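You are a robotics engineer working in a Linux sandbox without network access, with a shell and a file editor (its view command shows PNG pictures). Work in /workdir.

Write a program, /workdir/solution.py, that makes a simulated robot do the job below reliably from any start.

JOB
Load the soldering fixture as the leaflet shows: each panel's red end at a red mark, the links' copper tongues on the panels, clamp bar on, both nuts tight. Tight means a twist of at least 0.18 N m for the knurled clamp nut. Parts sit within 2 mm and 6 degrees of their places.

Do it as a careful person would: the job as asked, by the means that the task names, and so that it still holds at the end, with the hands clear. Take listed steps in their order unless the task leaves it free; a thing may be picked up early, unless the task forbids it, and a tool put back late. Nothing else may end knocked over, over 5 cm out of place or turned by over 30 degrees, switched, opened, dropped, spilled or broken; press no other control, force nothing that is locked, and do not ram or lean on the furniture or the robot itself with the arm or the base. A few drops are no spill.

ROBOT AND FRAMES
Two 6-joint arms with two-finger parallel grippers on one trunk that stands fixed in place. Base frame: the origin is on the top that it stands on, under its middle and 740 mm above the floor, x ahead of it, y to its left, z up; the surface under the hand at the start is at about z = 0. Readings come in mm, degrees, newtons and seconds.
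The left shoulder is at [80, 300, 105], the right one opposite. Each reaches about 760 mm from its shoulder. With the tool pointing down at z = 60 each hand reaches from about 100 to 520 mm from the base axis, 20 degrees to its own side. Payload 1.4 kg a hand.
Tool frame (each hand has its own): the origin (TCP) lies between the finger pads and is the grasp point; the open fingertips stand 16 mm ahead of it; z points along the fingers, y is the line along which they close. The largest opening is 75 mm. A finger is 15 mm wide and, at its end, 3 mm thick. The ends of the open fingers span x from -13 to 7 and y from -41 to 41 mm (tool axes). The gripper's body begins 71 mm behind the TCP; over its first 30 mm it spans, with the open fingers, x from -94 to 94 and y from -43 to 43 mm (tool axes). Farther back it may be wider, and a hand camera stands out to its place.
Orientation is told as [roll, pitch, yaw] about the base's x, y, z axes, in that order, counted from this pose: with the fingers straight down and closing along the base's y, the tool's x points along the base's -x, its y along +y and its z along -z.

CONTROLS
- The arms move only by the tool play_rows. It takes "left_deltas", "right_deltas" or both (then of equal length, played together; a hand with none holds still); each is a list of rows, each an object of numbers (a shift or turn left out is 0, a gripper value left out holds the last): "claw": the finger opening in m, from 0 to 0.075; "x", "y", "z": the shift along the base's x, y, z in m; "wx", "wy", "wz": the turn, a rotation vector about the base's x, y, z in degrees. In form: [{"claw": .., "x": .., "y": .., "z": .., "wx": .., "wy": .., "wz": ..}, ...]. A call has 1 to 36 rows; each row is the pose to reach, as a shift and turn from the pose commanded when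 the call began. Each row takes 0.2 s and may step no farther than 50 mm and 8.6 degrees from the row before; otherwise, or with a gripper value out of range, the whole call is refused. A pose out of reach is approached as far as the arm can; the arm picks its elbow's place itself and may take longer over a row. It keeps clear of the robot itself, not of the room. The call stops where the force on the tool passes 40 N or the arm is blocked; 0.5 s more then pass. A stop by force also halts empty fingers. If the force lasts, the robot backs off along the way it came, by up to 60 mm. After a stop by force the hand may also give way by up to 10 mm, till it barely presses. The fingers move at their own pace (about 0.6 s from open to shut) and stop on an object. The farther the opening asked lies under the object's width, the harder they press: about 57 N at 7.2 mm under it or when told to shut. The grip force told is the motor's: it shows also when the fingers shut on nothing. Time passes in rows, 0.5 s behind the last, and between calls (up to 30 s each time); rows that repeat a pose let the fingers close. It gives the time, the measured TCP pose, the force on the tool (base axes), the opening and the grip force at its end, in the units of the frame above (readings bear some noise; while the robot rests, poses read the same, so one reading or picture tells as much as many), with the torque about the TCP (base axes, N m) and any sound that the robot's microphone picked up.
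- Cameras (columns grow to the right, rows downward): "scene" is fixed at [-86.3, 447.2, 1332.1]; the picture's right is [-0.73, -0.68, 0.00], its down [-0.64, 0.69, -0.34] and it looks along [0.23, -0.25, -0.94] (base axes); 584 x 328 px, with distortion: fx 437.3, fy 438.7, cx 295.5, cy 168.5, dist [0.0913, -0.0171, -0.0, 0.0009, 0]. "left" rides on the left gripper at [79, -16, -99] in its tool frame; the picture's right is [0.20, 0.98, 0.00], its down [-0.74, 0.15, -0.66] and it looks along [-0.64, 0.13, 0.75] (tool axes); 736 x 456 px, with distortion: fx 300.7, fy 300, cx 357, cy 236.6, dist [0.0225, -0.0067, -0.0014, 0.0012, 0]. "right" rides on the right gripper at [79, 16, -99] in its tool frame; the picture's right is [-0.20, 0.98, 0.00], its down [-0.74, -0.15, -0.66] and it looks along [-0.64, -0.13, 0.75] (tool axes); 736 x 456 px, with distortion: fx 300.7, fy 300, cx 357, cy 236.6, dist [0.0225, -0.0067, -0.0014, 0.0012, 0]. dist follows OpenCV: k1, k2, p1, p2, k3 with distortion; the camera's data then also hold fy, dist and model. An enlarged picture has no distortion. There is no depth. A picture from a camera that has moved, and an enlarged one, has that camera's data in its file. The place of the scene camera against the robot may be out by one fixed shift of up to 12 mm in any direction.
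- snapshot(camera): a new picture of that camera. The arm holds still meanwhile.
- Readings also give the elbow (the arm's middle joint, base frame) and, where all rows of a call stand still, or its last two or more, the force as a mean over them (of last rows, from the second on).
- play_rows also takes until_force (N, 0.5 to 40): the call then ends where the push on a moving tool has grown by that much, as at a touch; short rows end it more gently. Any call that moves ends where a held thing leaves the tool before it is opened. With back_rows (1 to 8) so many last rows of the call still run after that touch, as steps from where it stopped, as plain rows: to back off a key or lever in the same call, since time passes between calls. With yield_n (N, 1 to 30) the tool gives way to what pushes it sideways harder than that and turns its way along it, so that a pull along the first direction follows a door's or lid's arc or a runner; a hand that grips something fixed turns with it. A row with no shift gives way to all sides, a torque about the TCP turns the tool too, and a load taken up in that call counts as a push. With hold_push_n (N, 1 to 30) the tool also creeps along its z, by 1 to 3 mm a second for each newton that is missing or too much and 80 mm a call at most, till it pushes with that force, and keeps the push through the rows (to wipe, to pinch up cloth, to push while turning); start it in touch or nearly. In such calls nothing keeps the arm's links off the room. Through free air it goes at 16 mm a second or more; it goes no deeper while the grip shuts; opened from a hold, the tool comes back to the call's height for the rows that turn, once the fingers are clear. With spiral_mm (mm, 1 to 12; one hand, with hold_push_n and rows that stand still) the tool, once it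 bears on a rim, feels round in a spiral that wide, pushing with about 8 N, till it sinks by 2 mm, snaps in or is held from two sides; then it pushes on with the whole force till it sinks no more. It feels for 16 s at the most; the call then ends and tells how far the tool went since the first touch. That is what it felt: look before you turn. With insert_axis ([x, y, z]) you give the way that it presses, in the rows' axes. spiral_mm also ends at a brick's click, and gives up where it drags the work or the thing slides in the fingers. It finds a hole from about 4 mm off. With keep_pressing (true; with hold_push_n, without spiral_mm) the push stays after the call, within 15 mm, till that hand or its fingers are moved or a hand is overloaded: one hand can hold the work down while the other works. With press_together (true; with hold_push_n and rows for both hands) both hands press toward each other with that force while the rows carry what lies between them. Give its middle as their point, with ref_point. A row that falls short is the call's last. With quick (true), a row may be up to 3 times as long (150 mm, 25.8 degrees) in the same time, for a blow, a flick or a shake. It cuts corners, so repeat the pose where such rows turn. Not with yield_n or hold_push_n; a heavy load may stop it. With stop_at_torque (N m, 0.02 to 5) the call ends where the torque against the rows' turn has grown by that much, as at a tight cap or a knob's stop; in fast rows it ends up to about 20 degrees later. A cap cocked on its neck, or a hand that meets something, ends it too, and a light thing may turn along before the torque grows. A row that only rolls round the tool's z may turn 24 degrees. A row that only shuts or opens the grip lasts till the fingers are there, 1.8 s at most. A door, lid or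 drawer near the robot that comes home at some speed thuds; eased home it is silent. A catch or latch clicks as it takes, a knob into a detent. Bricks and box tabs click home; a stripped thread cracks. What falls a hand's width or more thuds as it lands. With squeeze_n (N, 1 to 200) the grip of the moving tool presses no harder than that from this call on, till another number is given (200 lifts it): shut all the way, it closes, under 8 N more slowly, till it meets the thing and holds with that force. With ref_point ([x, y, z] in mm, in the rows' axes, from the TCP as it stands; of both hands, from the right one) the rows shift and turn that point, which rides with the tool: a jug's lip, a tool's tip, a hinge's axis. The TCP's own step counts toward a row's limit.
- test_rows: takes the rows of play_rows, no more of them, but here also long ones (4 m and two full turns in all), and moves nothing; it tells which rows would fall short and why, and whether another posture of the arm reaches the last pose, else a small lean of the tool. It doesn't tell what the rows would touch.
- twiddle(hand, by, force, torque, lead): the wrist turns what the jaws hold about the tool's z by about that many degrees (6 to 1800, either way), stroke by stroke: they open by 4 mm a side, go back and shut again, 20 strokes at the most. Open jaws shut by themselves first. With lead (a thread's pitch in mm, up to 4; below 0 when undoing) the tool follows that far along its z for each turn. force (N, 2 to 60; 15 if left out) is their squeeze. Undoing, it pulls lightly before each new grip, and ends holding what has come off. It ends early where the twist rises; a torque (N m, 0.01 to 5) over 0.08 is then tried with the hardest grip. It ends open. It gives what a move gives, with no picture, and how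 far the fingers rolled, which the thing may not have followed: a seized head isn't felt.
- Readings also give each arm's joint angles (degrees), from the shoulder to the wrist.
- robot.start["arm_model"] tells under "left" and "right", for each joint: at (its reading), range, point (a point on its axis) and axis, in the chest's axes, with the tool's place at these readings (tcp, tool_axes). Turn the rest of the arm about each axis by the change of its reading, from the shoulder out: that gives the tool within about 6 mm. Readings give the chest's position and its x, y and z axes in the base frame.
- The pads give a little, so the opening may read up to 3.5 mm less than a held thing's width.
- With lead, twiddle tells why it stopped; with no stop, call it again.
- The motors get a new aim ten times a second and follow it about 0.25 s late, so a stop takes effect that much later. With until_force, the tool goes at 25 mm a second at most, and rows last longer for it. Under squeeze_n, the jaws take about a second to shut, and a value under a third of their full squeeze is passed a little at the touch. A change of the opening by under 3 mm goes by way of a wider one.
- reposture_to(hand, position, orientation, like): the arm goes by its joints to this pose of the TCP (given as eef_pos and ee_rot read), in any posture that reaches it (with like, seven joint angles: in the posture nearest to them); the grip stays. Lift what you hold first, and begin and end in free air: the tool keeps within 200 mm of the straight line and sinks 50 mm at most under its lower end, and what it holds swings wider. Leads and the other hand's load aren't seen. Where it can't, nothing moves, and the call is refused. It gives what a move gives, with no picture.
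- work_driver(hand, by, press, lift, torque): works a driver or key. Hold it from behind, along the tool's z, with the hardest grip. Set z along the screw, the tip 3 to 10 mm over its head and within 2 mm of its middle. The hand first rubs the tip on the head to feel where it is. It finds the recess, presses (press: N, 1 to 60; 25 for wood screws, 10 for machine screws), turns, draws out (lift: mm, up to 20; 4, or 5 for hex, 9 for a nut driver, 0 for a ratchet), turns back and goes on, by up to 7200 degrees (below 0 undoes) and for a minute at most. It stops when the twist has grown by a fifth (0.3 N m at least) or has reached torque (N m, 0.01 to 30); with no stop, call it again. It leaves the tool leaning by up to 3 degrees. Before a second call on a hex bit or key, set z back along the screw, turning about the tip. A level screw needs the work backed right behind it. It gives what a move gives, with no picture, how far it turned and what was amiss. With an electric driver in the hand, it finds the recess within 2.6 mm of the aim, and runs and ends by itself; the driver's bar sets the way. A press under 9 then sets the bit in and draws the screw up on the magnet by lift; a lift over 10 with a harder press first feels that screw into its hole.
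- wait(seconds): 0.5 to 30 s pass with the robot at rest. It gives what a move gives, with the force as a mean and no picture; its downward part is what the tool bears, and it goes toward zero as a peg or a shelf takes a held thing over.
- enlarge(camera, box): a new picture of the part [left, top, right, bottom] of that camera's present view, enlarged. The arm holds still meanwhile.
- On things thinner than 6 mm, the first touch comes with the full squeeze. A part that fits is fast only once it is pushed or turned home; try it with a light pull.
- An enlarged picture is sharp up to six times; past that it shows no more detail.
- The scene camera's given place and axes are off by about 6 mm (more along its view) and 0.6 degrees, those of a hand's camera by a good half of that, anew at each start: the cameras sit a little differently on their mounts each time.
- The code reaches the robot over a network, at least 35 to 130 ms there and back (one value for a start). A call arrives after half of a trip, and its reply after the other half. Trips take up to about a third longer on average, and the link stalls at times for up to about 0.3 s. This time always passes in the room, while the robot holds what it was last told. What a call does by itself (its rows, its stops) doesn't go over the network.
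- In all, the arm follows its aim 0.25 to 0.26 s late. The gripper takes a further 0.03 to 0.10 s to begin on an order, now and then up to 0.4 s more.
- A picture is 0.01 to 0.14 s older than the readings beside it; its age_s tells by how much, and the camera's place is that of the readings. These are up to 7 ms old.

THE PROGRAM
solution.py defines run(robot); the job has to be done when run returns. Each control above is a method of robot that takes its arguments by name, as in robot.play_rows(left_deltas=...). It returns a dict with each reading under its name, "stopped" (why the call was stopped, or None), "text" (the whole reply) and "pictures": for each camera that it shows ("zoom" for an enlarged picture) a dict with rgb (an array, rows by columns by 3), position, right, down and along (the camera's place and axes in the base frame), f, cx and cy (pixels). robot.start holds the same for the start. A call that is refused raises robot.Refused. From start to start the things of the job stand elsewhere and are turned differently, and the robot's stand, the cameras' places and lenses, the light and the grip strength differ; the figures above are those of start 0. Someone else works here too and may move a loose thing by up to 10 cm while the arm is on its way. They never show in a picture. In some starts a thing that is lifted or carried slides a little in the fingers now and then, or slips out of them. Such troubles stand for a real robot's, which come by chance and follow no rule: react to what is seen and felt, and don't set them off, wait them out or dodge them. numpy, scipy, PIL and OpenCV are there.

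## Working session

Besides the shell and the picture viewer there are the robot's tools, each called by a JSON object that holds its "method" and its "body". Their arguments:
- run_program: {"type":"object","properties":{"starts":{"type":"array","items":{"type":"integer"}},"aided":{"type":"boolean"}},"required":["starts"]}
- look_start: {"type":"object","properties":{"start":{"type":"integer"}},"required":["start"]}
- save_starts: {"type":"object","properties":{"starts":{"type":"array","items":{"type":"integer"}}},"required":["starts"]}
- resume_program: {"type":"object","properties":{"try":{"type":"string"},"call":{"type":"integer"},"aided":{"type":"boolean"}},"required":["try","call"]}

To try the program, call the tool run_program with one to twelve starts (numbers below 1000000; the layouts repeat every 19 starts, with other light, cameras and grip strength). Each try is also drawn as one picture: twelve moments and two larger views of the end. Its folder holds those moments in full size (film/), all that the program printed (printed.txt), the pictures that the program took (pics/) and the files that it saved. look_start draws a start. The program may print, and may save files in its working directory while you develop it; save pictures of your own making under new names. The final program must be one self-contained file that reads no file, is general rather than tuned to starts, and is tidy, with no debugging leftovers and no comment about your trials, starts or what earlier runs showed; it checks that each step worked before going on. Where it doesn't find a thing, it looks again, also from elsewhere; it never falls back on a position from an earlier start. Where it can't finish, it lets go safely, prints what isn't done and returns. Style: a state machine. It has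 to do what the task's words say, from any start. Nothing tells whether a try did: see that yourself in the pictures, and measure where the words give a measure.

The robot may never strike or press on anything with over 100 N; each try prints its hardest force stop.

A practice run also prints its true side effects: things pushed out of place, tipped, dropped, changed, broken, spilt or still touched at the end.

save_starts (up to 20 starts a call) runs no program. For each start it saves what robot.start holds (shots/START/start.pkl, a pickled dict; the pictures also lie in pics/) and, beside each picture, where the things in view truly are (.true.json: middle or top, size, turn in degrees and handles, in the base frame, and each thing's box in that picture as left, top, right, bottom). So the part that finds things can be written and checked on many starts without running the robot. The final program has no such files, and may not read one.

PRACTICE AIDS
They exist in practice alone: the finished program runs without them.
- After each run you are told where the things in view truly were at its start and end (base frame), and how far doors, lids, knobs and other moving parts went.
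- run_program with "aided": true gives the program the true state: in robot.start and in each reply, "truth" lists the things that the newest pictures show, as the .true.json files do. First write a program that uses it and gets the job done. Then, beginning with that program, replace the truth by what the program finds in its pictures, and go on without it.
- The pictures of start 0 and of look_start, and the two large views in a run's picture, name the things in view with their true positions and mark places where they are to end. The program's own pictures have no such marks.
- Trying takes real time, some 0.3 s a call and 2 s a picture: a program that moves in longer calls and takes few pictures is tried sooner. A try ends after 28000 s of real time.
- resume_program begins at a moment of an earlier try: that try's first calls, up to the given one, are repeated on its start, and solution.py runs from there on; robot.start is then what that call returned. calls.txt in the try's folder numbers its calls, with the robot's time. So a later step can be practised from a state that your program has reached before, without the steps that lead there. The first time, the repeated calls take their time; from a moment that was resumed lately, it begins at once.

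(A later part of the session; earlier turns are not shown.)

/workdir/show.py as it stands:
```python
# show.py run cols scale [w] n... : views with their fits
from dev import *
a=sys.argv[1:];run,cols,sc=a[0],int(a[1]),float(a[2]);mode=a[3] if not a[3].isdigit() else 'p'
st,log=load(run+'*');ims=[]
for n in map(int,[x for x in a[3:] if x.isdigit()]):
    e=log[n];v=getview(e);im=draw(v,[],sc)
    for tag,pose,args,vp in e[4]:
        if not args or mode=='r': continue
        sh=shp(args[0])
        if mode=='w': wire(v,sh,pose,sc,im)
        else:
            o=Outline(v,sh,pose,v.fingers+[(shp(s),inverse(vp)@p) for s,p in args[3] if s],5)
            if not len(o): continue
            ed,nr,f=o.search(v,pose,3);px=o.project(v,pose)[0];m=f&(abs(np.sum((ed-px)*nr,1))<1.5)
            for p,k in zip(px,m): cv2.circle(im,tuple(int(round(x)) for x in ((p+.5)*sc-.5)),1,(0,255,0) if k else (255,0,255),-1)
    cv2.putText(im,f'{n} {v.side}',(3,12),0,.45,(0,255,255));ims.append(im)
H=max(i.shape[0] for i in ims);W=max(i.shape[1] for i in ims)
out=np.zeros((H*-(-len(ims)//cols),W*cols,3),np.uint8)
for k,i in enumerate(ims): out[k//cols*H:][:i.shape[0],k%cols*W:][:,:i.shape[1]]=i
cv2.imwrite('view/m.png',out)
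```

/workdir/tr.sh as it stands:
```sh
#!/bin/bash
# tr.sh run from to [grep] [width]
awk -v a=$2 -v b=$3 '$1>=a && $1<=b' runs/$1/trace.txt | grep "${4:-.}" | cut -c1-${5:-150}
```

{"method": "run_program", "body": {"starts": [84,85,86,87,88,89,90,91,92,93,94,95]}}

```text
start 84: the program ran to its end; ended at 796 s after 655 calls; force stops 0; side effects: none; picture: runs/068_start84/film.png
truly, at the start (base frame, mm): red-tipped solar panel middle [119.0, 128.0, 17.0], turned -86.0 degrees; red-tipped solar panel middle [125.0, 36.0, 17.0], turned 94.0 degrees; red-tipped solar panel middle [183.0, 133.0, 17.0], turned 94.0 degrees; red-tipped solar panel middle [189.0, 41.0, 17.0], turned -86.0 degrees; red-tipped solar panel middle [250.0, 91.0, 17.0], turned -86.0 degrees; tab link middle [332.0, -650.0, 11.0], turned 162.0 degrees; tab link middle [214.0, -542.0, 15.0], turned -87.0 degrees; clamp bar middle [372.0, -149.0, 6.0], turned -94.0 degrees; knurled clamp nut middle [297.0, -468.0, 12.0], turned 126.0 degrees; knurled clamp nut middle [403.0, -515.0, 8.0], turned -14.0 degrees; leaflet middle [555.0, -147.0, 133.0], turned -79.0 degrees; black parts tray middle [214.0, -489.0, 5.0], turned -87.0 degrees; panel rest middle [186.0, 87.0, 8.0], turned -86.0 degrees
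truly, at the end (base frame, mm): red-tipped solar panel middle [262.0, -74.0, 22.0], turned 0.0 degrees; red-tipped solar panel middle [262.0, -306.0, 22.0], turned 0.0 degrees; red-tipped solar panel middle [262.0, -190.0, 22.0], turned 0.0 degrees; red-tipped solar panel middle [262.0, -132.0, 22.0], turned 180.0 degrees; red-tipped solar panel middle [262.0, -248.0, 22.0], turned 180.0 degrees; tab link middle [228.0, -277.0, 23.0], turned 90.0 degrees; tab link middle [297.0, -103.0, 23.0], turned -90.0 degrees; tab link middle [228.0, -161.0, 23.0], turned 90.0 degrees; tab link middle [297.0, -219.0, 23.0], turned -90.0 degrees; clamp bar middle [262.0, -190.0, 29.0], turned -90.0 degrees; knurled clamp nut middle [262.0, -348.0, 43.0], turned 170.0 degrees; knurled clamp nut middle [262.0, -32.0, 43.0], turned 99.0 degrees; black parts tray middle [214.0, -489.0, 5.0], turned -87.0 degrees; panel rest middle [186.0, 87.0, 8.0], turned -86.0 degrees
Setback with the nut beside panel 1: the right arm was stopped in row 3 (right hand): the held thing left the tool; the commanded pose is now the measured one.
The fixture is loaded and both nuts are tight.
real s 1626 cpu 77 calls 655

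start 85: the program ran to its end; ended at 893 s after 807 calls; force stops 0; side effects: none; picture: runs/068_start85/film.png
truly, at the start (base frame, mm): red-tipped solar panel middle [272.0, 165.0, 17.0], turned 89.0 degrees; red-tipped solar panel middle [337.0, 257.0, 17.0], turned 89.0 degrees; red-tipped solar panel middle [336.0, 165.0, 17.0], turned -91.0 degrees; red-tipped solar panel middle [401.0, 210.0, 17.0], turned -91.0 degrees; tab link middle [177.0, -347.0, 15.0], turned -94.0 degrees; tab link middle [169.0, -452.0, 15.0], turned -94.0 degrees; tab link middle [283.0, -337.0, 15.0], turned -9.0 degrees; tab link middle [204.0, -501.0, 16.0], turned 86.0 degrees; clamp bar middle [368.0, -188.0, 6.0], turned 90.0 degrees; knurled clamp nut middle [377.0, -415.0, 8.0], turned 28.0 degrees; knurled clamp nut middle [303.0, -510.0, 12.0], turned -5.0 degrees; panel rest middle [337.0, 211.0, 8.0], turned -91.0 degrees; leaflet middle [540.0, -123.0, 133.0], turned -93.0 degrees; black parts tray middle [230.0, -404.0, 5.0], turned -94.0 degrees
truly, at the end (base frame, mm): red-tipped solar panel middle [262.0, -148.0, 22.0], turned -180.0 degrees; red-tipped solar panel middle [262.0, -206.0, 22.0], turned 0.0 degrees; red-tipped solar panel middle [262.0, -90.0, 22.0], turned 0.0 degrees; red-tipped solar panel middle [262.0, -32.0, 22.0], turned 180.0 degrees; red-tipped solar panel middle [262.0, 26.0, 22.0], turned 0.0 degrees; tab link middle [296.0, -3.0, 23.0], turned -90.0 degrees; tab link middle [227.0, -61.0, 23.0], turned 90.0 degrees; tab link middle [297.0, -119.0, 23.0], turned -90.0 degrees; tab link middle [227.0, -177.0, 23.0], turned 90.0 degrees; clamp bar middle [262.0, -90.0, 29.0], turned 90.0 degrees;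 knurled clamp nut middle [262.0, 68.0, 43.0], turned 171.0 degrees; knurled clamp nut middle [262.0, -248.0, 43.0], turned 98.0 degrees; black parts tray middle [239.0, -401.0, 5.0], turned -92.0 degrees; panel rest middle [337.0, 211.0, 8.0], turned -91.0 degrees
The fixture is loaded and both nuts are tight.
real s 1808 cpu 80 calls 807

start 86: the program ran to its end; ended at 853 s after 763 calls; force stops 0; side effects: none; picture: runs/068_start86/film.png
truly, at the start (base frame, mm): red-tipped solar panel middle [115.0, 156.0, 17.0], turned -97.0 degrees; red-tipped solar panel middle [103.0, 65.0, 17.0], turned 83.0 degrees; red-tipped solar panel middle [178.0, 148.0, 17.0], turned 83.0 degrees; red-tipped solar panel middle [166.0, 57.0, 17.0], turned -97.0 degrees; red-tipped solar panel middle [236.0, 94.0, 17.0], turned -97.0 degrees; tab link middle [136.0, -537.0, 11.0], turned 168.0 degrees; tab link middle [202.0, -603.0, 15.0], turned -99.0 degrees; tab link middle [273.0, -508.0, 15.0], turned -99.0 degrees; tab link middle [256.0, -612.0, 15.0], turned -99.0 degrees; clamp bar middle [435.0, -185.0, 6.0], turned 95.0 degrees; knurled clamp nut middle [323.0, -572.0, 12.0], turned 178.0 degrees; knurled clamp nut middle [280.0, -688.0, 9.0], turned -121.0 degrees; leaflet middle [586.0, -199.0, 133.0], turned -87.0 degrees; black parts tray middle [267.0, -560.0, 5.0], turned -99.0 degrees; panel rest middle [172.0, 102.0, 8.0], turned -97.0 degrees
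truly, at the end (base frame, mm): red-tipped solar panel middle [262.0, -248.0, 22.0], turned -180.0 degrees; red-tipped solar panel middle [262.0, -306.0, 22.0], turned 0.0 degrees; red-tipped solar panel middle [262.0, -190.0, 22.0], turned 0.0 degrees; red-tipped solar panel middle [262.0, -132.0, 22.0], turned 180.0 degrees; red-tipped solar panel middle [262.0, -74.0, 22.0], turned 0.0 degrees; tab link middle [297.0, -103.0, 23.0], turned -90.0 degrees; tab link middle [227.0, -277.0, 23.0], turned 90.0 degrees; tab link middle [228.0, -161.0, 23.0], turned 90.0 degrees; tab link middle [297.0, -219.0, 23.0], turned -90.0 degrees; clamp bar middle [262.0, -189.0, 29.0], turned 90.0 degrees; knurled clamp nut middle [262.0, -32.0, 43.0], turned -171.0 degrees; knurled clamp nut middle [262.0, -348.0, 43.0], turned -62.0 degrees; black parts tray middle [267.0, -560.0, 5.0], turned -99.0 degrees; panel rest middle [172.0, 102.0, 8.0], turned -97.0 degrees; leaflet middle [586.0, -199.0, 133.0], turned -87.0 degrees
The fixture is loaded and both nuts are tight.
real s 1694 cpu 95 calls 763

start 87: the program ran to its end; ended at 851 s after 709 calls; force stops 0; side effects: none; picture: runs/068_start87/film.png
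truly, at the start (base frame, mm): red-tipped solar panel middle [187.0, 208.0, 17.0], turned -92.0 degrees; red-tipped solar panel middle [184.0, 116.0, 17.0], turned 88.0 degrees; red-tipped solar panel middle [251.0, 205.0, 17.0], turned 88.0 degrees; red-tipped solar panel middle [248.0, 113.0, 17.0], turned -92.0 degrees; red-tipped solar panel middle [313.0, 157.0, 17.0], turned -92.0 degrees; tab link middle [154.0, -449.0, 15.0], turned -102.0 degrees; tab link middle [131.0, -552.0, 15.0], turned -102.0 degrees; tab link middle [208.0, -460.0, 15.0], turned -102.0 degrees; tab link middle [185.0, -564.0, 15.0], turned -102.0 degrees; clamp bar middle [348.0, -202.0, 6.0], turned 91.0 degrees; knurled clamp nut middle [319.0, -412.0, 9.0], turned -129.0 degrees; knurled clamp nut middle [451.0, -407.0, 8.0], turned -14.0 degrees; leaflet middle [559.0, -131.0, 133.0], turned -92.0 degrees; panel rest middle [249.0, 159.0, 8.0], turned -92.0 degrees; black parts tray middle [199.0, -513.0, 5.0], turned -102.0 degrees
truly, at the end (base frame, mm): red-tipped solar panel middle [262.0, -74.0, 22.0], turned 0.0 degrees; red-tipped solar panel middle [262.0, -306.0, 22.0], turned 0.0 degrees; red-tipped solar panel middle [262.0, -190.0, 22.0], turned 0.0 degrees; red-tipped solar panel middle [262.0, -248.0, 22.0], turned 180.0 degrees; red-tipped solar panel middle [262.0, -132.0, 22.0], turned -180.0 degrees; tab link middle [228.0, -161.0, 23.0], turned 90.0 degrees; tab link middle [228.0, -277.0, 23.0], turned 90.0 degrees; tab link middle [296.0, -103.0, 23.0], turned -90.0 degrees; tab link middle [296.0, -219.0, 23.0], turned -90.0 degrees; clamp bar middle [262.0, -189.0, 29.0], turned 90.0 degrees; knurled clamp nut middle [262.0, -32.0, 43.0], turned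 -118.0 degrees; knurled clamp nut middle [262.0, -348.0, 43.0], turned -159.0 degrees; black parts tray middle [199.0, -513.0, 5.0], turned -102.0 degrees; panel rest middle [249.0, 159.0, 8.0], turned -92.0 degrees
The fixture is loaded and both nuts are tight.
real s 1707 cpu 81 calls 709

start 88: the program ran to its end; ended at 776 s after 593 calls; force stops 0; side effects: none; picture: runs/068_start88/film.png
truly, at the start (base frame, mm): red-tipped solar panel middle [218.0, 309.0, 17.0], turned -106.0 degrees; red-tipped solar panel middle [194.0, 221.0, 17.0], turned 74.0 degrees; red-tipped solar panel middle [280.0, 292.0, 17.0], turned 74.0 degrees; red-tipped solar panel middle [255.0, 204.0, 17.0], turned -106.0 degrees; red-tipped solar panel middle [329.0, 231.0, 17.0], turned -106.0 degrees; tab link middle [218.0, -378.0, 15.0], turned -111.0 degrees; tab link middle [180.0, -477.0, 15.0], turned -111.0 degrees; tab link middle [269.0, -398.0, 15.0], turned -111.0 degrees; tab link middle [231.0, -497.0, 15.0], turned -111.0 degrees; clamp bar middle [396.0, -84.0, 6.0], turned -110.0 degrees; knurled clamp nut middle [369.0, -285.0, 8.0], turned 164.0 degrees; knurled clamp nut middle [315.0, -512.0, 12.0], turned 37.0 degrees; panel rest middle [268.0, 248.0, 8.0], turned -106.0 degrees; black parts tray middle [253.0, -448.0, 5.0], turned -111.0 degrees; leaflet middle [591.0, -58.0, 133.0], turned -90.0 degrees
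truly, at the end (base frame, mm): red-tipped solar panel middle [262.0, -32.0, 22.0], turned 180.0 degrees; red-tipped solar panel middle [262.0, -206.0, 22.0], turned 0.0 degrees; red-tipped solar panel middle [262.0, -148.0, 22.0], turned -180.0 degrees; red-tipped solar panel middle [262.0, -90.0, 22.0], turned 0.0 degrees; red-tipped solar panel middle [262.0, 26.0, 22.0], turned 0.0 degrees; tab link middle [297.0, -3.0, 23.0], turned -90.0 degrees; tab link middle [227.0, -177.0, 23.0], turned 90.0 degrees; tab link middle [296.0, -119.0, 23.0], turned -90.0 degrees; tab link middle [228.0, -61.0, 23.0], turned 90.0 degrees; clamp bar middle [262.0, -91.0, 29.0], turned -90.0 degrees; knurled clamp nut middle [262.0, -248.0, 43.0], turned 52.0 degrees; knurled clamp nut middle [262.0, 68.0, 43.0], turned 69.0 degrees; black parts tray middle [252.0, -448.0, 5.0], turned -111.0 degrees; panel rest middle [268.0, 248.0, 8.0], turned -106.0 degrees
The fixture is loaded and both nuts are tight.
real s 1539 cpu 70 calls 593

start 89: the program ran to its end; ended at 836 s after 912 calls; force stops 0; side effects: none; picture: runs/068_start89/film.png
truly, at the start (base frame, mm): red-tipped solar panel middle [252.0, 362.0, 17.0], turned -55.0 degrees; red-tipped solar panel middle [304.0, 286.0, 17.0], turned 125.0 degrees; red-tipped solar panel middle [304.0, 398.0, 17.0], turned 125.0 degrees; red-tipped solar panel middle [357.0, 323.0, 17.0], turned -55.0 degrees; red-tipped solar panel middle [383.0, 397.0, 17.0], turned -55.0 degrees; tab link middle [182.0, -292.0, 15.0], turned -96.0 degrees; tab link middle [228.0, -439.0, 15.0], turned 165.0 degrees; tab link middle [237.0, -298.0, 15.0], turned -96.0 degrees; tab link middle [198.0, -389.0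, 15.0], turned 22.0 degrees; clamp bar middle [364.0, -28.0, 6.0], turned 80.0 degrees; knurled clamp nut middle [449.0, -226.0, 8.0], turned 75.0 degrees; knurled clamp nut middle [433.0, -350.0, 8.0], turned -1.0 degrees; panel rest middle [330.0, 361.0, 8.0], turned -55.0 degrees; black parts tray middle [234.0, -351.0, 5.0], turned -96.0 degrees; leaflet middle [589.0, 29.0, 133.0], turned -92.0 degrees
truly, at the end (base frame, mm): red-tipped solar panel middle [262.0, -48.0, 22.0], turned 179.0 degrees; red-tipped solar panel middle [262.0, 126.0, 21.0], turned 0.0 degrees; red-tipped solar panel middle [262.0, 68.0, 21.0], turned -180.0 degrees; red-tipped solar panel middle [262.0, 10.0, 22.0], turned 0.0 degrees; red-tipped solar panel middle [262.0, -106.0, 22.0], turned 0.0 degrees; tab link middle [297.0, -19.0, 23.0], turned -90.0 degrees; tab link middle [297.0, 97.0, 23.0], turned -90.0 degrees; tab link middle [227.0, 39.0, 23.0], turned 90.0 degrees; tab link middle [228.0, -77.0, 23.0], turned 90.0 degrees; clamp bar middle [262.0, 10.0, 29.0], turned 90.0 degrees; knurled clamp nut middle [262.0, 168.0, 43.0], turned 103.0 degrees; knurled clamp nut middle [262.0, -148.0, 43.0], turned -101.0 degrees; black parts tray middle [234.0, -351.0, 5.0], turned -96.0 degrees; panel rest middle [330.0, 361.0, 8.0], turned -55.0 degrees
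The fixture is loaded and both nuts are tight.
real s 1726 cpu 99 calls 912

start 90: the program ran to its end; ended at 823 s after 690 calls; force stops 0; side effects: none; picture: runs/068_start90/film.png
truly, at the start (base frame, mm): red-tipped solar panel middle [237.0, 240.0, 17.0], turned -115.0 degrees; red-tipped solar panel middle [198.0, 156.0, 17.0], turned 65.0 degrees; red-tipped solar panel middle [295.0, 213.0, 17.0], turned 65.0 degrees; red-tipped solar panel middle [256.0, 130.0, 17.0], turned -115.0 degrees; red-tipped solar panel middle [334.0, 145.0, 17.0], turned -115.0 degrees; tab link middle [127.0, -494.0, 15.0], turned -85.0 degrees; tab link middle [166.0, -586.0, 15.0], turned 171.0 degrees; tab link middle [217.0, -472.0, 15.0], turned -52.0 degrees; tab link middle [347.0, -582.0, 11.0], turned -174.0 degrees; clamp bar middle [356.0, -219.0, 6.0], turned -84.0 degrees; knurled clamp nut middle [345.0, -459.0, 8.0], turned -7.0 degrees; knurled clamp nut middle [430.0, -570.0, 8.0], turned 51.0 degrees; black parts tray middle [189.0, -542.0, 5.0], turned -85.0 degrees; panel rest middle [276.0, 171.0, 8.0], turned -115.0 degrees
truly, at the end (base frame, mm): red-tipped solar panel middle [262.0, -132.0, 22.0], turned 180.0 degrees; red-tipped solar panel middle [262.0, -306.0, 22.0], turned 0.0 degrees; red-tipped solar panel middle [262.0, -190.0, 22.0], turned 0.0 degrees; red-tipped solar panel middle [262.0, -248.0, 22.0], turned -180.0 degrees; red-tipped solar panel middle [262.0, -74.0, 22.0], turned 0.0 degrees; tab link middle [227.0, -161.0, 23.0], turned 90.0 degrees; tab link middle [296.0, -103.0, 23.0], turned -90.0 degrees; tab link middle [227.0, -277.0, 23.0], turned 90.0 degrees; tab link middle [297.0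, -219.0, 23.0], turned -90.0 degrees; clamp bar middle [263.0, -191.0, 29.0], turned -90.0 degrees; knurled clamp nut middle [262.0, -32.0, 43.0], turned -2.0 degrees; knurled clamp nut middle [262.0, -348.0, 43.0], turned -72.0 degrees; black parts tray middle [189.0, -542.0, 5.0], turned -85.0 degrees; panel rest middle [276.0, 171.0, 8.0], turned -115.0 degrees; leaflet middle [546.0, -218.0, 133.0], turned -96.0 degrees
The fixture is loaded and both nuts are tight.
real s 1712 cpu 95 calls 690

start 91: the program ran to its end; ended at 733 s after 745 calls; force stops 0; side effects: none; picture: runs/068_start91/film.png
truly, at the start (base frame, mm): red-tipped solar panel middle [217.0, 354.0, 17.0], turned -88.0 degrees; red-tipped solar panel middle [220.0, 262.0, 17.0], turned 92.0 degrees; red-tipped solar panel middle [281.0, 356.0, 17.0], turned 92.0 degrees; red-tipped solar panel middle [284.0, 264.0, 17.0], turned -88.0 degrees; red-tipped solar panel middle [346.0, 312.0, 17.0], turned -88.0 degrees; tab link middle [252.0, -321.0, 15.0], turned 91.0 degrees; tab link middle [171.0, -235.0, 11.0], turned -31.0 degrees; tab link middle [326.0, -282.0, 15.0], turned -88.0 degrees; tab link middle [329.0, -387.0, 15.0], turned -88.0 degrees; clamp bar middle [396.0, 31.0, 6.0], turned 80.0 degrees; knurled clamp nut middle [376.0, -183.0, 8.0], turned -44.0 degrees; knurled clamp nut middle [398.0, -333.0, 12.0], turned -2.0 degrees; black parts tray middle [329.0, -334.0, 5.0], turned -88.0 degrees; panel rest middle [283.0, 310.0, 8.0], turned -88.0 degrees; leaflet middle [576.0, -100.0, 133.0], turned -86.0 degrees
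truly, at the end (base frame, mm): red-tipped solar panel middle [262.0, 10.0, 22.0], turned 0.0 degrees; red-tipped solar panel middle [262.0, 68.0, 22.0], turned 180.0 degrees; red-tipped solar panel middle [262.0, -106.0, 22.0], turned 0.0 degrees; red-tipped solar panel middle [262.0, 126.0, 22.0], turned 0.0 degrees; red-tipped solar panel middle [262.0, -48.0, 22.0], turned 180.0 degrees; tab link middle [227.0, 39.0, 23.0], turned 90.0 degrees; tab link middle [227.0, -77.0, 23.0], turned 90.0 degrees; tab link middle [296.0, 97.0, 23.0], turned -90.0 degrees; tab link middle [296.0, -19.0, 23.0], turned -90.0 degrees; clamp bar middle [262.0, 10.0, 29.0], turned 90.0 degrees; knurled clamp nut middle [262.0, -148.0, 43.0], turned -131.0 degrees; knurled clamp nut middle [262.0, 168.0, 43.0], turned -65.0 degrees; black parts tray middle [329.0, -334.0, 5.0], turned -88.0 degrees; panel rest middle [283.0, 310.0, 8.0], turned -88.0 degrees
The fixture is loaded and both nuts are tight.
real s 1492 cpu 70 calls 745

start 92: the program ran to its end; ended at 1189 s after 1000 calls; force stops 0; side effects: none; picture: runs/068_start92/film.png
truly, at the start (base frame, mm): red-tipped solar panel middle [227.0, 239.0, 17.0], turned -118.0 degrees; red-tipped solar panel middle [183.0, 158.0, 17.0], turned 62.0 degrees; red-tipped solar panel middle [284.0, 209.0, 17.0], turned 62.0 degrees; red-tipped solar panel middle [240.0, 128.0, 17.0], turned -118.0 degrees; tab link middle [146.0, -439.0, 16.0], turned -90.0 degrees; tab link middle [149.0, -585.0, 15.0], turned -90.0 degrees; tab link middle [208.0, -472.0, 15.0], turned 31.0 degrees; tab link middle [244.0, -593.0, 15.0], turned 26.0 degrees; clamp bar middle [414.0, -186.0, 6.0], turned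 102.0 degrees; knurled clamp nut middle [404.0, -436.0, 8.0], turned 158.0 degrees; knurled clamp nut middle [349.0, -431.0, 8.0], turned -50.0 degrees; panel rest middle [262.0, 168.0, 8.0], turned -118.0 degrees; leaflet middle [596.0, -190.0, 133.0], turned -90.0 degrees; black parts tray middle [207.0, -532.0, 5.0], turned -90.0 degrees
truly, at the end (base frame, mm): red-tipped solar panel middle [262.0, -132.0, 22.0], turned -180.0 degrees; red-tipped solar panel middle [262.0, -306.0, 22.0], turned 0.0 degrees; red-tipped solar panel middle [262.0, -74.0, 22.0], turned 0.0 degrees; red-tipped solar panel middle [262.0, -248.0, 22.0], turned -180.0 degrees; red-tipped solar panel middle [262.0, -190.0, 22.0], turned 0.0 degrees; tab link middle [227.0, -277.0, 23.0], turned 90.0 degrees; tab link middle [228.0, -161.0, 23.0], turned 90.0 degrees; tab link middle [297.0, -103.0, 23.0], turned -90.0 degrees; tab link middle [296.0, -219.0, 23.0], turned -90.0 degrees; clamp bar middle [262.0, -190.0, 29.0], turned 90.0 degrees; knurled clamp nut middle [262.0, -348.0, 43.0], turned -160.0 degrees; knurled clamp nut middle [262.0, -32.0, 43.0], turned -123.0 degrees; black parts tray middle [205.0, -527.0, 5.0], turned -90.0 degrees; panel rest middle [262.0, 168.0, 8.0], turned -118.0 degrees
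Setback with the nut beside panel 1: the right arm was stopped in row 11 (right hand): the held thing left the tool; the commanded pose is now the measured one.
Setback with the nut beside panel 1: the right arm was stopped in row 5 (right hand): the held thing left the tool; the commanded pose is now the measured one.
Setback with the nut beside panel 1: the right arm was stopped in row 11 (right hand): the held thing left the tool; the commanded pose is now the measured one.
Setback with the nut beside panel 1: the right arm was stopped in row 8 (right hand): the held thing left the tool; the commanded pose is now the measured one.
Setback with the nut beside panel 1: the right arm was stopped in row 11 (right hand): the held thing left the tool; the commanded pose is now the measured one.
Setback with the nut beside panel 1: the right arm was stopped in row 9 (right hand): the held thing left the tool; the commanded pose is now the measured one.
The fixture is loaded and both nuts are tight.
real s 2182 cpu 90 calls 1000

start 93: the program ran to its end; ended at 833 s after 579 calls; force stops 0; side effects: none; picture: runs/068_start93/film.png
truly, at the start (base frame, mm): red-tipped solar panel middle [321.0, 181.0, 17.0], turned -94.0 degrees; red-tipped solar panel middle [315.0, 89.0, 17.0], turned 86.0 degrees; red-tipped solar panel middle [385.0, 177.0, 17.0], turned 86.0 degrees; red-tipped solar panel middle [379.0, 85.0, 17.0], turned -94.0 degrees; red-tipped solar panel middle [446.0, 127.0, 17.0], turned -94.0 degrees; tab link middle [178.0, -585.0, 15.0], turned -96.0 degrees; tab link middle [365.0, -377.0, 11.0], turned -14.0 degrees; tab link middle [242.0, -620.0, 15.0], turned 136.0 degrees; clamp bar middle [400.0, -163.0,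 6.0], turned -97.0 degrees; knurled clamp nut middle [322.0, -476.0, 12.0], turned 73.0 degrees; knurled clamp nut middle [450.0, -521.0, 8.0], turned 173.0 degrees; leaflet middle [569.0, -205.0, 133.0], turned -96.0 degrees; panel rest middle [382.0, 131.0, 8.0], turned -94.0 degrees; black parts tray middle [240.0, -538.0, 5.0], turned -96.0 degrees
truly, at the end (base frame, mm): red-tipped solar panel middle [262.0, -132.0, 22.0], turned 180.0 degrees; red-tipped solar panel middle [262.0, -190.0, 22.0], turned 0.0 degrees; red-tipped solar panel middle [262.0, -74.0, 22.0], turned 0.0 degrees; red-tipped solar panel middle [262.0, -248.0, 22.0], turned 180.0 degrees; red-tipped solar panel middle [262.0, -306.0, 22.0], turned 0.0 degrees; tab link middle [297.0, -219.0, 23.0], turned -90.0 degrees; tab link middle [228.0, -161.0, 23.0], turned 90.0 degrees; tab link middle [228.0, -277.0, 23.0], turned 90.0 degrees; tab link middle [296.0, -103.0, 23.0], turned -90.0 degrees; clamp bar middle [263.0, -191.0, 29.0], turned -90.0 degrees; knurled clamp nut middle [262.0, -32.0, 43.0], turned 93.0 degrees; knurled clamp nut middle [262.0, -348.0, 43.0], turned -146.0 degrees; black parts tray middle [240.0, -538.0, 5.0], turned -96.0 degrees; panel rest middle [382.0, 131.0, 8.0], turned -94.0 degrees; leaflet middle [569.0, -205.0, 133.0], turned -96.0 degrees
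The fixture is loaded and both nuts are tight.
real s 1600 cpu 75 calls 579

start 94: the program ran to its end; ended at 803 s after 561 calls; force stops 0; side effects: none; picture: runs/068_start94/film.png
truly, at the start (base frame, mm): red-tipped solar panel middle [263.0, 354.0, 17.0], turned -64.0 degrees; red-tipped solar panel middle [303.0, 272.0, 17.0], turned 116.0 degrees; red-tipped solar panel middle [320.0, 383.0, 17.0], turned 116.0 degrees; red-tipped solar panel middle [361.0, 300.0, 17.0], turned -64.0 degrees; red-tipped solar panel middle [398.0, 370.0, 17.0], turned -64.0 degrees; tab link middle [248.0, -243.0, 15.0], turned -104.0 degrees; tab link middle [302.0, -257.0, 15.0], turned -104.0 degrees; tab link middle [292.0, -380.0, 15.0], turned 16.0 degrees; clamp bar middle [424.0, 27.0, 6.0], turned -95.0 degrees; knurled clamp nut middle [449.0, -236.0, 8.0], turned 103.0 degrees; knurled clamp nut middle [359.0, -385.0, 12.0], turned 88.0 degrees; panel rest middle [340.0, 341.0, 8.0], turned -64.0 degrees; black parts tray middle [291.0, -309.0, 5.0], turned -104.0 degrees; leaflet middle [589.0, -10.0, 133.0], turned -92.0 degrees
truly, at the end (base frame, mm): red-tipped solar panel middle [262.0, 126.0, 22.0], turned 0.0 degrees; red-tipped solar panel middle [262.0, -48.0, 22.0], turned -180.0 degrees; red-tipped solar panel middle [262.0, 68.0, 22.0], turned 180.0 degrees; red-tipped solar panel middle [262.0, 10.0, 22.0], turned 0.0 degrees; red-tipped solar panel middle [262.0, -106.0, 22.0], turned 0.0 degrees; tab link middle [228.0, -77.0, 23.0], turned 90.0 degrees; tab link middle [296.0, -19.0, 23.0], turned -90.0 degrees; tab link middle [296.0, 97.0, 23.0], turned -90.0 degrees; tab link middle [228.0, 39.0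, 23.0], turned 90.0 degrees; clamp bar middle [262.0, 10.0, 29.0], turned -90.0 degrees; knurled clamp nut middle [262.0, 168.0, 43.0], turned -47.0 degrees; knurled clamp nut middle [262.0, -148.0, 43.0], turned -173.0 degrees; panel rest middle [340.0, 341.0, 8.0], turned -64.0 degrees; black parts tray middle [291.0, -309.0, 5.0], turned -104.0 degrees
The fixture is loaded and both nuts are tight.
real s 1606 cpu 84 calls 561

start 95: the program ran to its end; ended at 952 s after 913 calls; force stops 0; side effects: none; picture: runs/068_start95/film.png
truly, at the start (base frame, mm): red-tipped solar panel middle [200.0, 389.0, 17.0], turned -91.0 degrees; red-tipped solar panel middle [198.0, 297.0, 17.0], turned 89.0 degrees; red-tipped solar panel middle [264.0, 388.0, 17.0], turned 89.0 degrees; red-tipped solar panel middle [262.0, 296.0, 17.0], turned -91.0 degrees; red-tipped solar panel middle [327.0, 341.0, 17.0], turned -91.0 degrees; tab link middle [104.0, -30.0, 11.0], turned -92.0 degrees; tab link middle [137.0, -188.0, 11.0], turned 110.0 degrees; tab link middle [289.0, -180.0, 15.0], turned -174.0 degrees; tab link middle [306.0, -321.0, 15.0], turned -95.0 degrees; clamp bar middle [394.0, 85.0, 6.0], turned 93.0 degrees; knurled clamp nut middle [369.0, -176.0, 12.0], turned 41.0 degrees; knurled clamp nut middle [352.0, -354.0, 12.0], turned 58.0 degrees; black parts tray middle [314.0, -268.0, 5.0], turned -95.0 degrees; panel rest middle [263.0, 342.0, 8.0], turned -91.0 degrees; leaflet middle [596.0, 60.0, 133.0], turned -90.0 degrees
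truly, at the end (base frame, mm): red-tipped solar panel middle [262.0, 118.0, 22.0], turned 180.0 degrees; red-tipped solar panel middle [262.0, 2.0, 22.0], turned 180.0 degrees; red-tipped solar panel middle [262.0, -56.0, 22.0], turned 0.0 degrees; red-tipped solar panel middle [262.0, 176.0, 22.0], turned 0.0 degrees; red-tipped solar panel middle [262.0, 60.0, 22.0], turned 0.0 degrees; tab link middle [297.0, 147.0, 23.0], turned -90.0 degrees; tab link middle [228.0, -27.0, 23.0], turned 90.0 degrees; tab link middle [296.0, 31.0, 23.0], turned -90.0 degrees; tab link middle [227.0, 89.0, 23.0], turned 90.0 degrees; clamp bar middle [261.0, 60.0, 29.0], turned 90.0 degrees; knurled clamp nut middle [262.0, -98.0, 43.0], turned -28.0 degrees; knurled clamp nut middle [262.0, 218.0, 43.0], turned -7.0 degrees; panel rest middle [263.0, 342.0, 8.0], turned -91.0 degrees; black parts tray middle [314.0, -268.0, 5.0], turned -95.0 degrees
Setback with the clamp bar: the bar's end is not seen.
Setback with the clamp bar: the bar's end is not seen.
Setback with the clamp bar: the part has left the fingers.
The fixture is loaded and both nuts are tight.
real s 2040 cpu 139 calls 913
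```

```bash
cd /workdir && grep "plan nut\|approach\|closed\|stopped\|SOUND\|STAND\|stood\|at grasp" runs/068_start92/trace.txt | awk '/plan nut/{f=1} f' | cut -c1-150 | head -60
```

```text
676 plan nut beside panel 1 right (350.8 -427.8 0.6 y-1.1 t1.8)->(262.1 -32.0 35.0 y-29.9 t0.0) lean0 True c5
681 approach [-1.3 -5.7 0.6] right (349.4 -433.6 1.2 y1.1 t0.4)->(262.1 -32.0 35.0 y-29.9 t0.0) lean0 True c5
684 at grasp [ 0.4 -0.3 1.3 -0.2 -0.2 -0.2] [0.5 0. 0.3]
685 closed 26.80 [ 1.1 0.1 2.8 -0.2 -0.2 -0.2] [1.4 0.6 0.2] 27.80
788   stopped play_rows stopped in row 11 (right hand): the held thing left the tool; the commanded pose is now the measured one
788 PRINT Setback with the nut beside panel 1: the right arm was stopped in row 11 (right hand): the held thing left the tool; the commanded pose is n
798   stopped play_rows stopped in row 5 (right hand): the held thing left the tool; the commanded pose is now the measured one
798 PRINT Setback with the nut beside panel 1: the right arm was stopped in row 5 (right hand): the held thing left the tool; the commanded pose is no
808   stopped play_rows stopped in row 11 (right hand): the held thing left the tool; the commanded pose is now the measured one
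808 PRINT Setback with the nut beside panel 1: the right arm was stopped in row 11 (right hand): the held thing left the tool; the commanded pose is n
825   stopped play_rows stopped in row 8 (right hand): the held thing left the tool; the commanded pose is now the measured one
825 PRINT Setback with the nut beside panel 1: the right arm was stopped in row 8 (right hand): the held thing left the tool; the commanded pose is no
841   stopped play_rows stopped in row 11 (right hand): the held thing left the tool; the commanded pose is now the measured one
841 PRINT Setback with the nut beside panel 1: the right arm was stopped in row 11 (right hand): the held thing left the tool; the commanded pose is n
852   stopped play_rows stopped in row 9 (right hand): the held thing left the tool; the commanded pose is now the measured one
852 PRINT Setback with the nut beside panel 1: the right arm was stopped in row 9 (right hand): the held thing left the tool; the commanded pose is no
873 plan nut beside panel 5 right (404.8 -438.8 1.1 y0.0 t0.9)->(262.3 -348.1 35.0 y-105.0 t0.0) lean0 True c8
877 approach [-0.7 0. -1.8] right (404.1 -438.8 -0.7 y0.4 t0.7)->(262.3 -348.1 35.0 y75.0 t0.0) lean0 True c9
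883 at grasp [-0.1 0.5 0.9 -0. -0.1 0.2] [ 2.6 -3. 1. ]
884 closed 26.80 [ 0.1 1.6 2.7 -0.1 -0.1 0.3] [-0.3 0.8 0. ] 28.00
```

```bash
cd /workdir && grep "plan nut\|approach\|closed\|stopped\|SOUND\|STAND\|stood" runs/068_start84/trace.txt | awk '/plan nut/{f=1} f' | cut -c1-150 | head -8; echo; grep -v "  seen\|fixture\|calib" runs/068_start95/trace.txt | awk '/plan clamp/{f=1} /plan nut/{f=0} f' | cut -c1-165 | head -48
```

```text
416 plan nut beside panel 1 right (401.1 -514.0 -1.3 y-0.4 t0.9)->(262.9 -30.9 35.0 y149.9 t0.0) lean0 True c10
422 approach [-1.6 -0. 2.1] right (399.5 -514.0 0.7 y-1.3 t9.4)->(262.9 -30.9 35.0 y-30.1 t0.0) lean0 True c31
432 closed 26.70 [-0.2 -0.3 1.8 -0.1 -0.2 0.2] [-0.5 0.3 0.5] 29.30
434   stopped play_rows stopped in row 3 (right hand): the held thing left the tool; the commanded pose is now the measured one
434 PRINT Setback with the nut beside panel 1: the right arm was stopped in row 3 (right hand): the held thing left the tool; the commanded pose is no
438 plan nut beside panel 1 right (413.2 -517.3 1.0 y0.3 t0.3)->(262.9 -30.9 35.0 y149.9 t0.0) lean0 True c14
442 approach [-0.2 -0.1 -0.6] right (413.0 -517.4 0.4 y1.0 t1.7)->(262.9 -30.9 35.0 y149.9 t0.0) lean0 True c13
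447 closed 26.70 [ 0.2 1.2 2. 0.2 -0.1 -0.1] [-4.8 3.2 -0.2] 28.40

451 plan clamp bar left (395.7 85.5 -1.3 y92.9 t0.4)->(262.8 60.2 23.0 y90.0 t0.0) lean0 True c7
451 STATE APPROACH
454 approach [-0.5 2.9 1.8] left (395.2 88.4 0.5 y93.0 t0.2)->(262.8 60.2 23.0 y90.0 t0.0) lean0 True c6
454 STATE GRASP
456 pregrasp v455 (395.3 88.4 0.9 y93.1 t0.2) sh1.00 n108 m108 d[ 0. -0.1 0.4 -0. -0. 0.1]
458 at grasp [ 0.6 0.1 0.6 -0.1 -0. 0.1] [-2.5 2.3 -1.2]
459 closed 19.40 [ 0.2 -0. 0.7 -0. 0.1 0.1] [ 1. -0.9 0.7] 56.70
459 STATE CARRY
461 STATE SEAT
463 held v462 (262.4 59.5 53.5 y90.2 t0.2) sh1.00 n58 m58 d[ 0. 0.1 -0.3 -0. -0.4 0.1]
464 bar end v463 (260.4 58.9 54.1 y90.5 t0.4) sh0.94 n59 m51 d[-1.4 -0.2 0. 0.2 0.1 0. ] [0.2 0.3 0.5 0.5 0.2 0.1]
464 seat [-2.3 0.7 30.1 0.2 0. 0.3] 3.22 [ 1.2 -1.6 -2.2]
466 held v465 (262.9 58.6 46.3 y90.1 t0.2) sh1.00 n55 m55 d[ 0. 0.2 -0.2 -0.1 -0.3 0. ]
467 bar end v466 (260.3 58.6 47.3 y90.2 t0.3) sh0.96 n64 m57 d[ 0. -0.2 0.2 0.1 0.2 0.1] [0.2 0.3 0.5 0.5 0.2 0.1]
467 seat [-2.3 1. 23.4 0.1 0.1 0. ] 2.65 [-1.1 0.4 -1. ]
469 held v468 (262.5 59.7 42.1 y89.6 t0.5) sh1.00 n55 m55 d[ 0. 0.2 -0.1 -0.1 -0.3 -0. ]
470 bar end v469 (260.2 60.7 42.8 y89.9 t0.5) sh0.95 n55 m49 d[ 0.1 -0.1 0.2 0.1 0.2 0. ] [0.2 0.3 0.5 0.5 0.2 0.1]
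470 seat [-0.6 1.1 18.9 -0. -0.1 -0.3] 1.97 [ 3.2 -4.7 -0.1]
472 held v471 (263.7 61.2 42.8 y89.8 t0.5) sh1.00 n59 m59 d[ 0. 0.1 -0.2 -0. -0.4 -0. ]
473 bar end v472 (261.0 67.0 44.0 y89.9 t0.3) sh1.00 n42 m41 d[ 6. -0.2 0.4 0.1 0.3 0.1] [10. 0.3 0.5 0.5 0.2 0.1]
474 held v473 (263.7 61.2 42.8 y89.8 t0.5) sh1.00 n58 m58 d[ 0. 0. 0.1 -0. 0. -0. ]
475 bar end v474 (261.1 67.1 44.0 y89.9 t0.3) sh1.00 n43 m42 d[ 6. -0.2 0.3 0.1 0.3 0.1] [10. 0.3 0.5 0.5 0.2 0.1]
475 PRINT Setback with the clamp bar: the bar's end is not seen.
475 STATE RECOVER
477 STATE CARRY
480 STATE SET_DOWN
481 held v480 (141.3 57.6 16.3 y89.8 t0.9) sh1.00 n60 m60 d[ 0. 0.1 0.3 -0. 0.5 -0.1]
484 set down [ 0.7 -0.6 0.2 0.1 -0.1 -0.3] [-0.8 1.9 3.3]
486 STATE CHOOSE
496 plan clamp bar right (140.0 60.0 0.0 y90.0 t0.0)->(262.8 60.2 23.0 y90.0 t0.0) lean0 True c12
496 STATE APPROACH
503 approach [-2.6 -0.9 1.5] right (137.4 59.1 1.5 y90.3 t0.3)->(262.8 60.2 23.0 y90.0 t0.0) lean0 True c11
503 STATE GRASP
505 pregrasp v504 (148.4 59.1 0.7 y90.3 t0.0) sh1.00 n99 m91 d[ 0. -11. -0.8 0.1 -0.3 0. ]
509 at grasp [-0.2 -0.1 0.5 -0.2 0.2 0.2] [-0.8 -0.8 -0.1]
510 closed 19.40 [-1.4 0.3 0.6 0. 0.2 -0. ] [-1.4 -4.4 -1.2] 56.90
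510 STATE CARRY
512 STATE SEAT
514 held v513 (262.9 61.5 54.5 y90.4 t0.1) sh0.89 n39 m28 d[-0. -0. -0.5 0. 0.5 0.5]
515 bar end v514 (262.3 52.7 52.7 y90.4 t1.0) sh0.32 n8 m-26 d[-10.2 0.1 0.2 -0. -0.2 0. ] [0.9 0.4 0.7 0.5 0.3 0.1]
516 held v515 (262.9 61.5 54.6 y90.5 t0.2) sh0.89 n39 m29 d[-0. 0. 0.1 -0. -0.2 0.1]
517 bar end v516 (262.4 52.6 52.6 y90.5 t1.0) sh0.35 n9 m-25 d[-10.3 -0. 0. 0. -0. -0. ] [0.9 0.4 0.7 0.5 0.3 0.1]
517 PRINT Setback with the clamp bar: the bar's end is not seen.
517 STATE RECOVER
519 STATE CARRY
521 STATE SET_DOWN
522 held v521 (96.5 -45.0 13.0 y88.6 t1.3) sh0.96 n54 m49 d[ 0. 0. -0.3 0. -2. -0.4]
525 set down [ 2.8 4.6 0.5 1.1 -0.4 0. ] [ 0. -1.7 2.6]
```

```bash
cd /workdir && ./tr.sh 068_start92 686 872 "turned\|^[0-9]* nut\|stopped\|push" 140 | cut -c1-125 | awk 'NR<=14 || NR>=34' | head -60; python3 show.py 068_start95 2 0.7 p 469 472 514 513
```

```text
698 push [-0.3 0. 7.4 0. 0.1 0. ] 4.50 [0.1 1.3 0.2]
700 push [-0.2 -0.2 5.8 0.2 -0.2 0. ] 2.50 [-1.5 -0.8 0.6]
701 turned 12 [ -1.6 0.9 18.4 0.5 -0.9 -35.1] [1.3 1.1 2.2] 0.04 26.50
703 nut v702 (263.1 -32.0 41.5 y-0.1 t0.9) sh0.95 n58 m52 d[-0. 0. 5.4 -0.1 -0.1 0. ]
706 turned 14 [ -2.7 0.4 24.9 -0. 0.1 -11.3] [2.7 0.7 2.4] 0.04 26.80
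708 nut v707 (262.8 -32.2 40.4 y-0.2 t0.7) sh0.98 n58 m56 d[-0. -0. 5.1 -0. -0.1 0. ]
711 turned 14 [ -2. 0.6 25.4 -0.1 0.1 -11.5] [3.5 2.5 0.4] 0.09 26.50
715 turned 14 [ -2.1 0.3 26.5 0.1 -0.1 -11.2] [-2.1 -1.6 0.5] 0.07 26.80
719 turned 14 [ -1.4 -0.3 25.1 0.3 0.5 -11.8] [ 1.9 3.3 -0.6] 0.01 26.50
721 nut v720 (262.2 -31.9 39.0 y-0.0 t0.7) sh0.98 n58 m56 d[-0. -0. 3.7 0. -0.1 -0. ]
724 turned 14 [ -1.3 -0.2 24.6 0.1 -0.3 -11.5] [4.2 3.5 2.1] 0.05 26.80
728 turned 14 [ -0.5 -0. 23.1 0. 0.3 -11.8] [2.6 0. 0.4] 0.05 26.50
732 turned 14 [ 0. -0.2 23.6 0. 0.1 -11.7] [4.4 2.3 0.4] 0.09 26.50
736 turned 14 [ 0.1 0.2 22.8 0. 0.1 -11.5] [3.2 1.4 1.2] 0.07 26.80
770 turned 2 [ 0.4 -0.2 20.7 0.4 0.6 100.1] [-3.8 -6.6 -0.6] 0.09 26.80
771 turned 2 [ 0.8 -0.3 20.9 0.2 0.1 92. ] [-0.5 -0.9 0.8] 0.04 26.80
772 turned 2 [ 1.1 -0.3 21.3 0.3 0.1 83.9] [1.7 2.2 0.4] 0.07 26.80
773 turned 2 [ 1.1 -0.2 21.2 0.4 -0. 76.1] [ 0.8 1.4 -0.6] 0.09 26.80
774 turned 2 [ 1.2 -0.4 21.1 0.4 -0.1 68.5] [ 0. 0. -0.2] 0.12 26.80
775 turned 2 [ 1.4 -0.5 21. 0.5 -0.2 60.3] [-2.6 -3.6 -2.1] 0.14 26.80
776 turned 2 [ 1.5 -0.6 21.2 0.5 -0.3 52.9] [3.5 2.8 0.8] 0.16 26.80
777 turned 2 [ 1.4 -0.6 21.2 0.5 -0.3 45.6] [2.4 0.7 0.8] 0.21 26.80
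779 nut v778 (262.4 -32.3 34.7 y-0.0 t0.2) sh0.98 n58 m56 d[-0. -0. -0.1 0.1 -0. 0. ]
781 turned 0 [ 0.2 -0.1 21.9 0.2 0.4 154.9] [ 0.3 -0.8 0.8] 0.01 26.50
782 turned 2 [ -0.1 -0.2 21.8 0.4 0.7 149.2] [ 0. -2.6 -0.9] 0.29 26.50
783 turned 2 [ 0.1 -0.4 21.8 0.3 0.4 141.6] [ 0.3 -2.9 0.4] 0.41 26.50
785 nut v784 (262.7 -32.7 35.2 y0.0 t0.3) sh0.97 n56 m49 d[-0.2 -0.2 0.6 0.2 -0.2 -0. ]
788   stopped play_rows stopped in row 11 (right hand): the held thing left the tool; the commanded pose is now the measured 
788 PRINT Setback with the nut beside panel 1: the right arm was stopped in row 11 (right hand): the held thing left the tool
795 nut v794 (263.1 -32.3 35.4 y-0.0 t0.3) sh0.98 n52 m49 d[-0.1 -0.1 0.4 0.2 -0.1 -0. ]
798   stopped play_rows stopped in row 5 (right hand): the held thing left the tool; the commanded pose is now the measured o
798 PRINT Setback with the nut beside panel 1: the right arm was stopped in row 5 (right hand): the held thing left the tool;
805 nut v804 (262.1 -32.4 35.7 y0.0 t0.2) sh1.00 n53 m51 d[-0.1 -0.2 0.6 0.2 -0.1 -0. ]
808   stopped play_rows stopped in row 11 (right hand): the held thing left the tool; the commanded pose is now the measured 
808 PRINT Setback with the nut beside panel 1: the right arm was stopped in row 11 (right hand): the held thing left the tool
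815 nut v814 (261.4 -32.3 35.6 y0.1 t0.5) sh1.00 n53 m52 d[ 0. -0.1 0.1 0.1 0. -0.1]
817 turned 0 [ 0.1 0.5 22.9 -0.1 -0.5 156.3] [1.5 1.5 2. ] 0.00 26.80
818 turned 2 [ 0.6 0.1 22.7 -0.7 -0. 150.3] [ 0.9 -2.3 0.3] 0.29 26.80
819 turned 2 [ -0.1 0.6 22.8 -0.5 -0.6 141.4] [1. 1.7 0.6] 0.14 26.50
820 turned 2 [ -1.2 1.5 22.5 -0.4 -0.4 134.3] [-3.5 -6.2 0. ] 0.42 26.30
822 nut v821 (262.6 -32.8 35.1 y0.1 t0.3) sh0.96 n52 m46 d[-0.2 -0.1 0.5 0.2 -0.2 0. ]
825   stopped play_rows stopped in row 8 (right hand): the held thing left the tool; the commanded pose is now the measured o
825 PRINT Setback with the nut beside panel 1: the right arm was stopped in row 8 (right hand): the held thing left the tool;
832 nut v831 (262.4 -32.2 35.1 y0.0 t0.4) sh0.98 n53 m50 d[-0. -0.1 0.1 0.1 0. -0. ]
834 turned 0 [ -0.5 0.4 22.1 -0.3 0.1 156.2] [-1.1 -1.3 0.5] 0.05 26.80
835 turned 2 [ -0.9 0.4 22.2 -0.1 -0. 150.9] [ 0.1 -1. -0.5] 0.35 26.80
837 nut v836 (262.3 -32.1 35.4 y0.1 t0.8) sh0.98 n59 m54 d[-0.2 -0.2 1. 0.3 -0.2 0. ]
841   stopped play_rows stopped in row 11 (right hand): the held thing left the tool; the commanded pose is now the measured 
841 PRINT Setback with the nut beside panel 1: the right arm was stopped in row 11 (right hand): the held thing left the tool
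848 nut v847 (262.4 -32.0 35.7 y0.1 t0.3) sh0.98 n52 m49 d[-0.1 -0.2 0.5 0.2 -0.1 0. ]
852   stopped play_rows stopped in row 9 (right hand): the held thing left the tool; the commanded pose is now the measured o
852 PRINT Setback with the nut beside panel 1: the right arm was stopped in row 9 (right hand): the held thing left the tool;
859 nut v858 (262.7 -32.7 35.3 y-0.0 t0.4) sh0.98 n52 m49 d[-0.1 -0.1 0.3 0.2 -0.1 0. ]
862 turned 2 [ 0.4 -0.3 23.5 -0.7 -0.1 134.1] [-1.6 -4.1 -0.7] 0.27 26.50
863 turned 2 [ -0.6 1.1 23.4 -0.6 0.4 127.3] [ 0.3 -2.7 -0.7] 0.37 26.50
865 nut v864 (262.8 -32.6 35.1 y0.0 t0.2) sh0.98 n56 m52 d[-0.2 -0.1 0.3 0.1 -0.3 0. ]
868 turned 2 [ -2.2 2. 19.1 1.4 0.1 132.9] [-4.9 -5.4 0.7] 0.16 26.00
869 turned 2 [ -2.6 2.9 19.4 1.3 0.4 127. ] [-1.5 -3.6 0.6] 0.46 26.50
```

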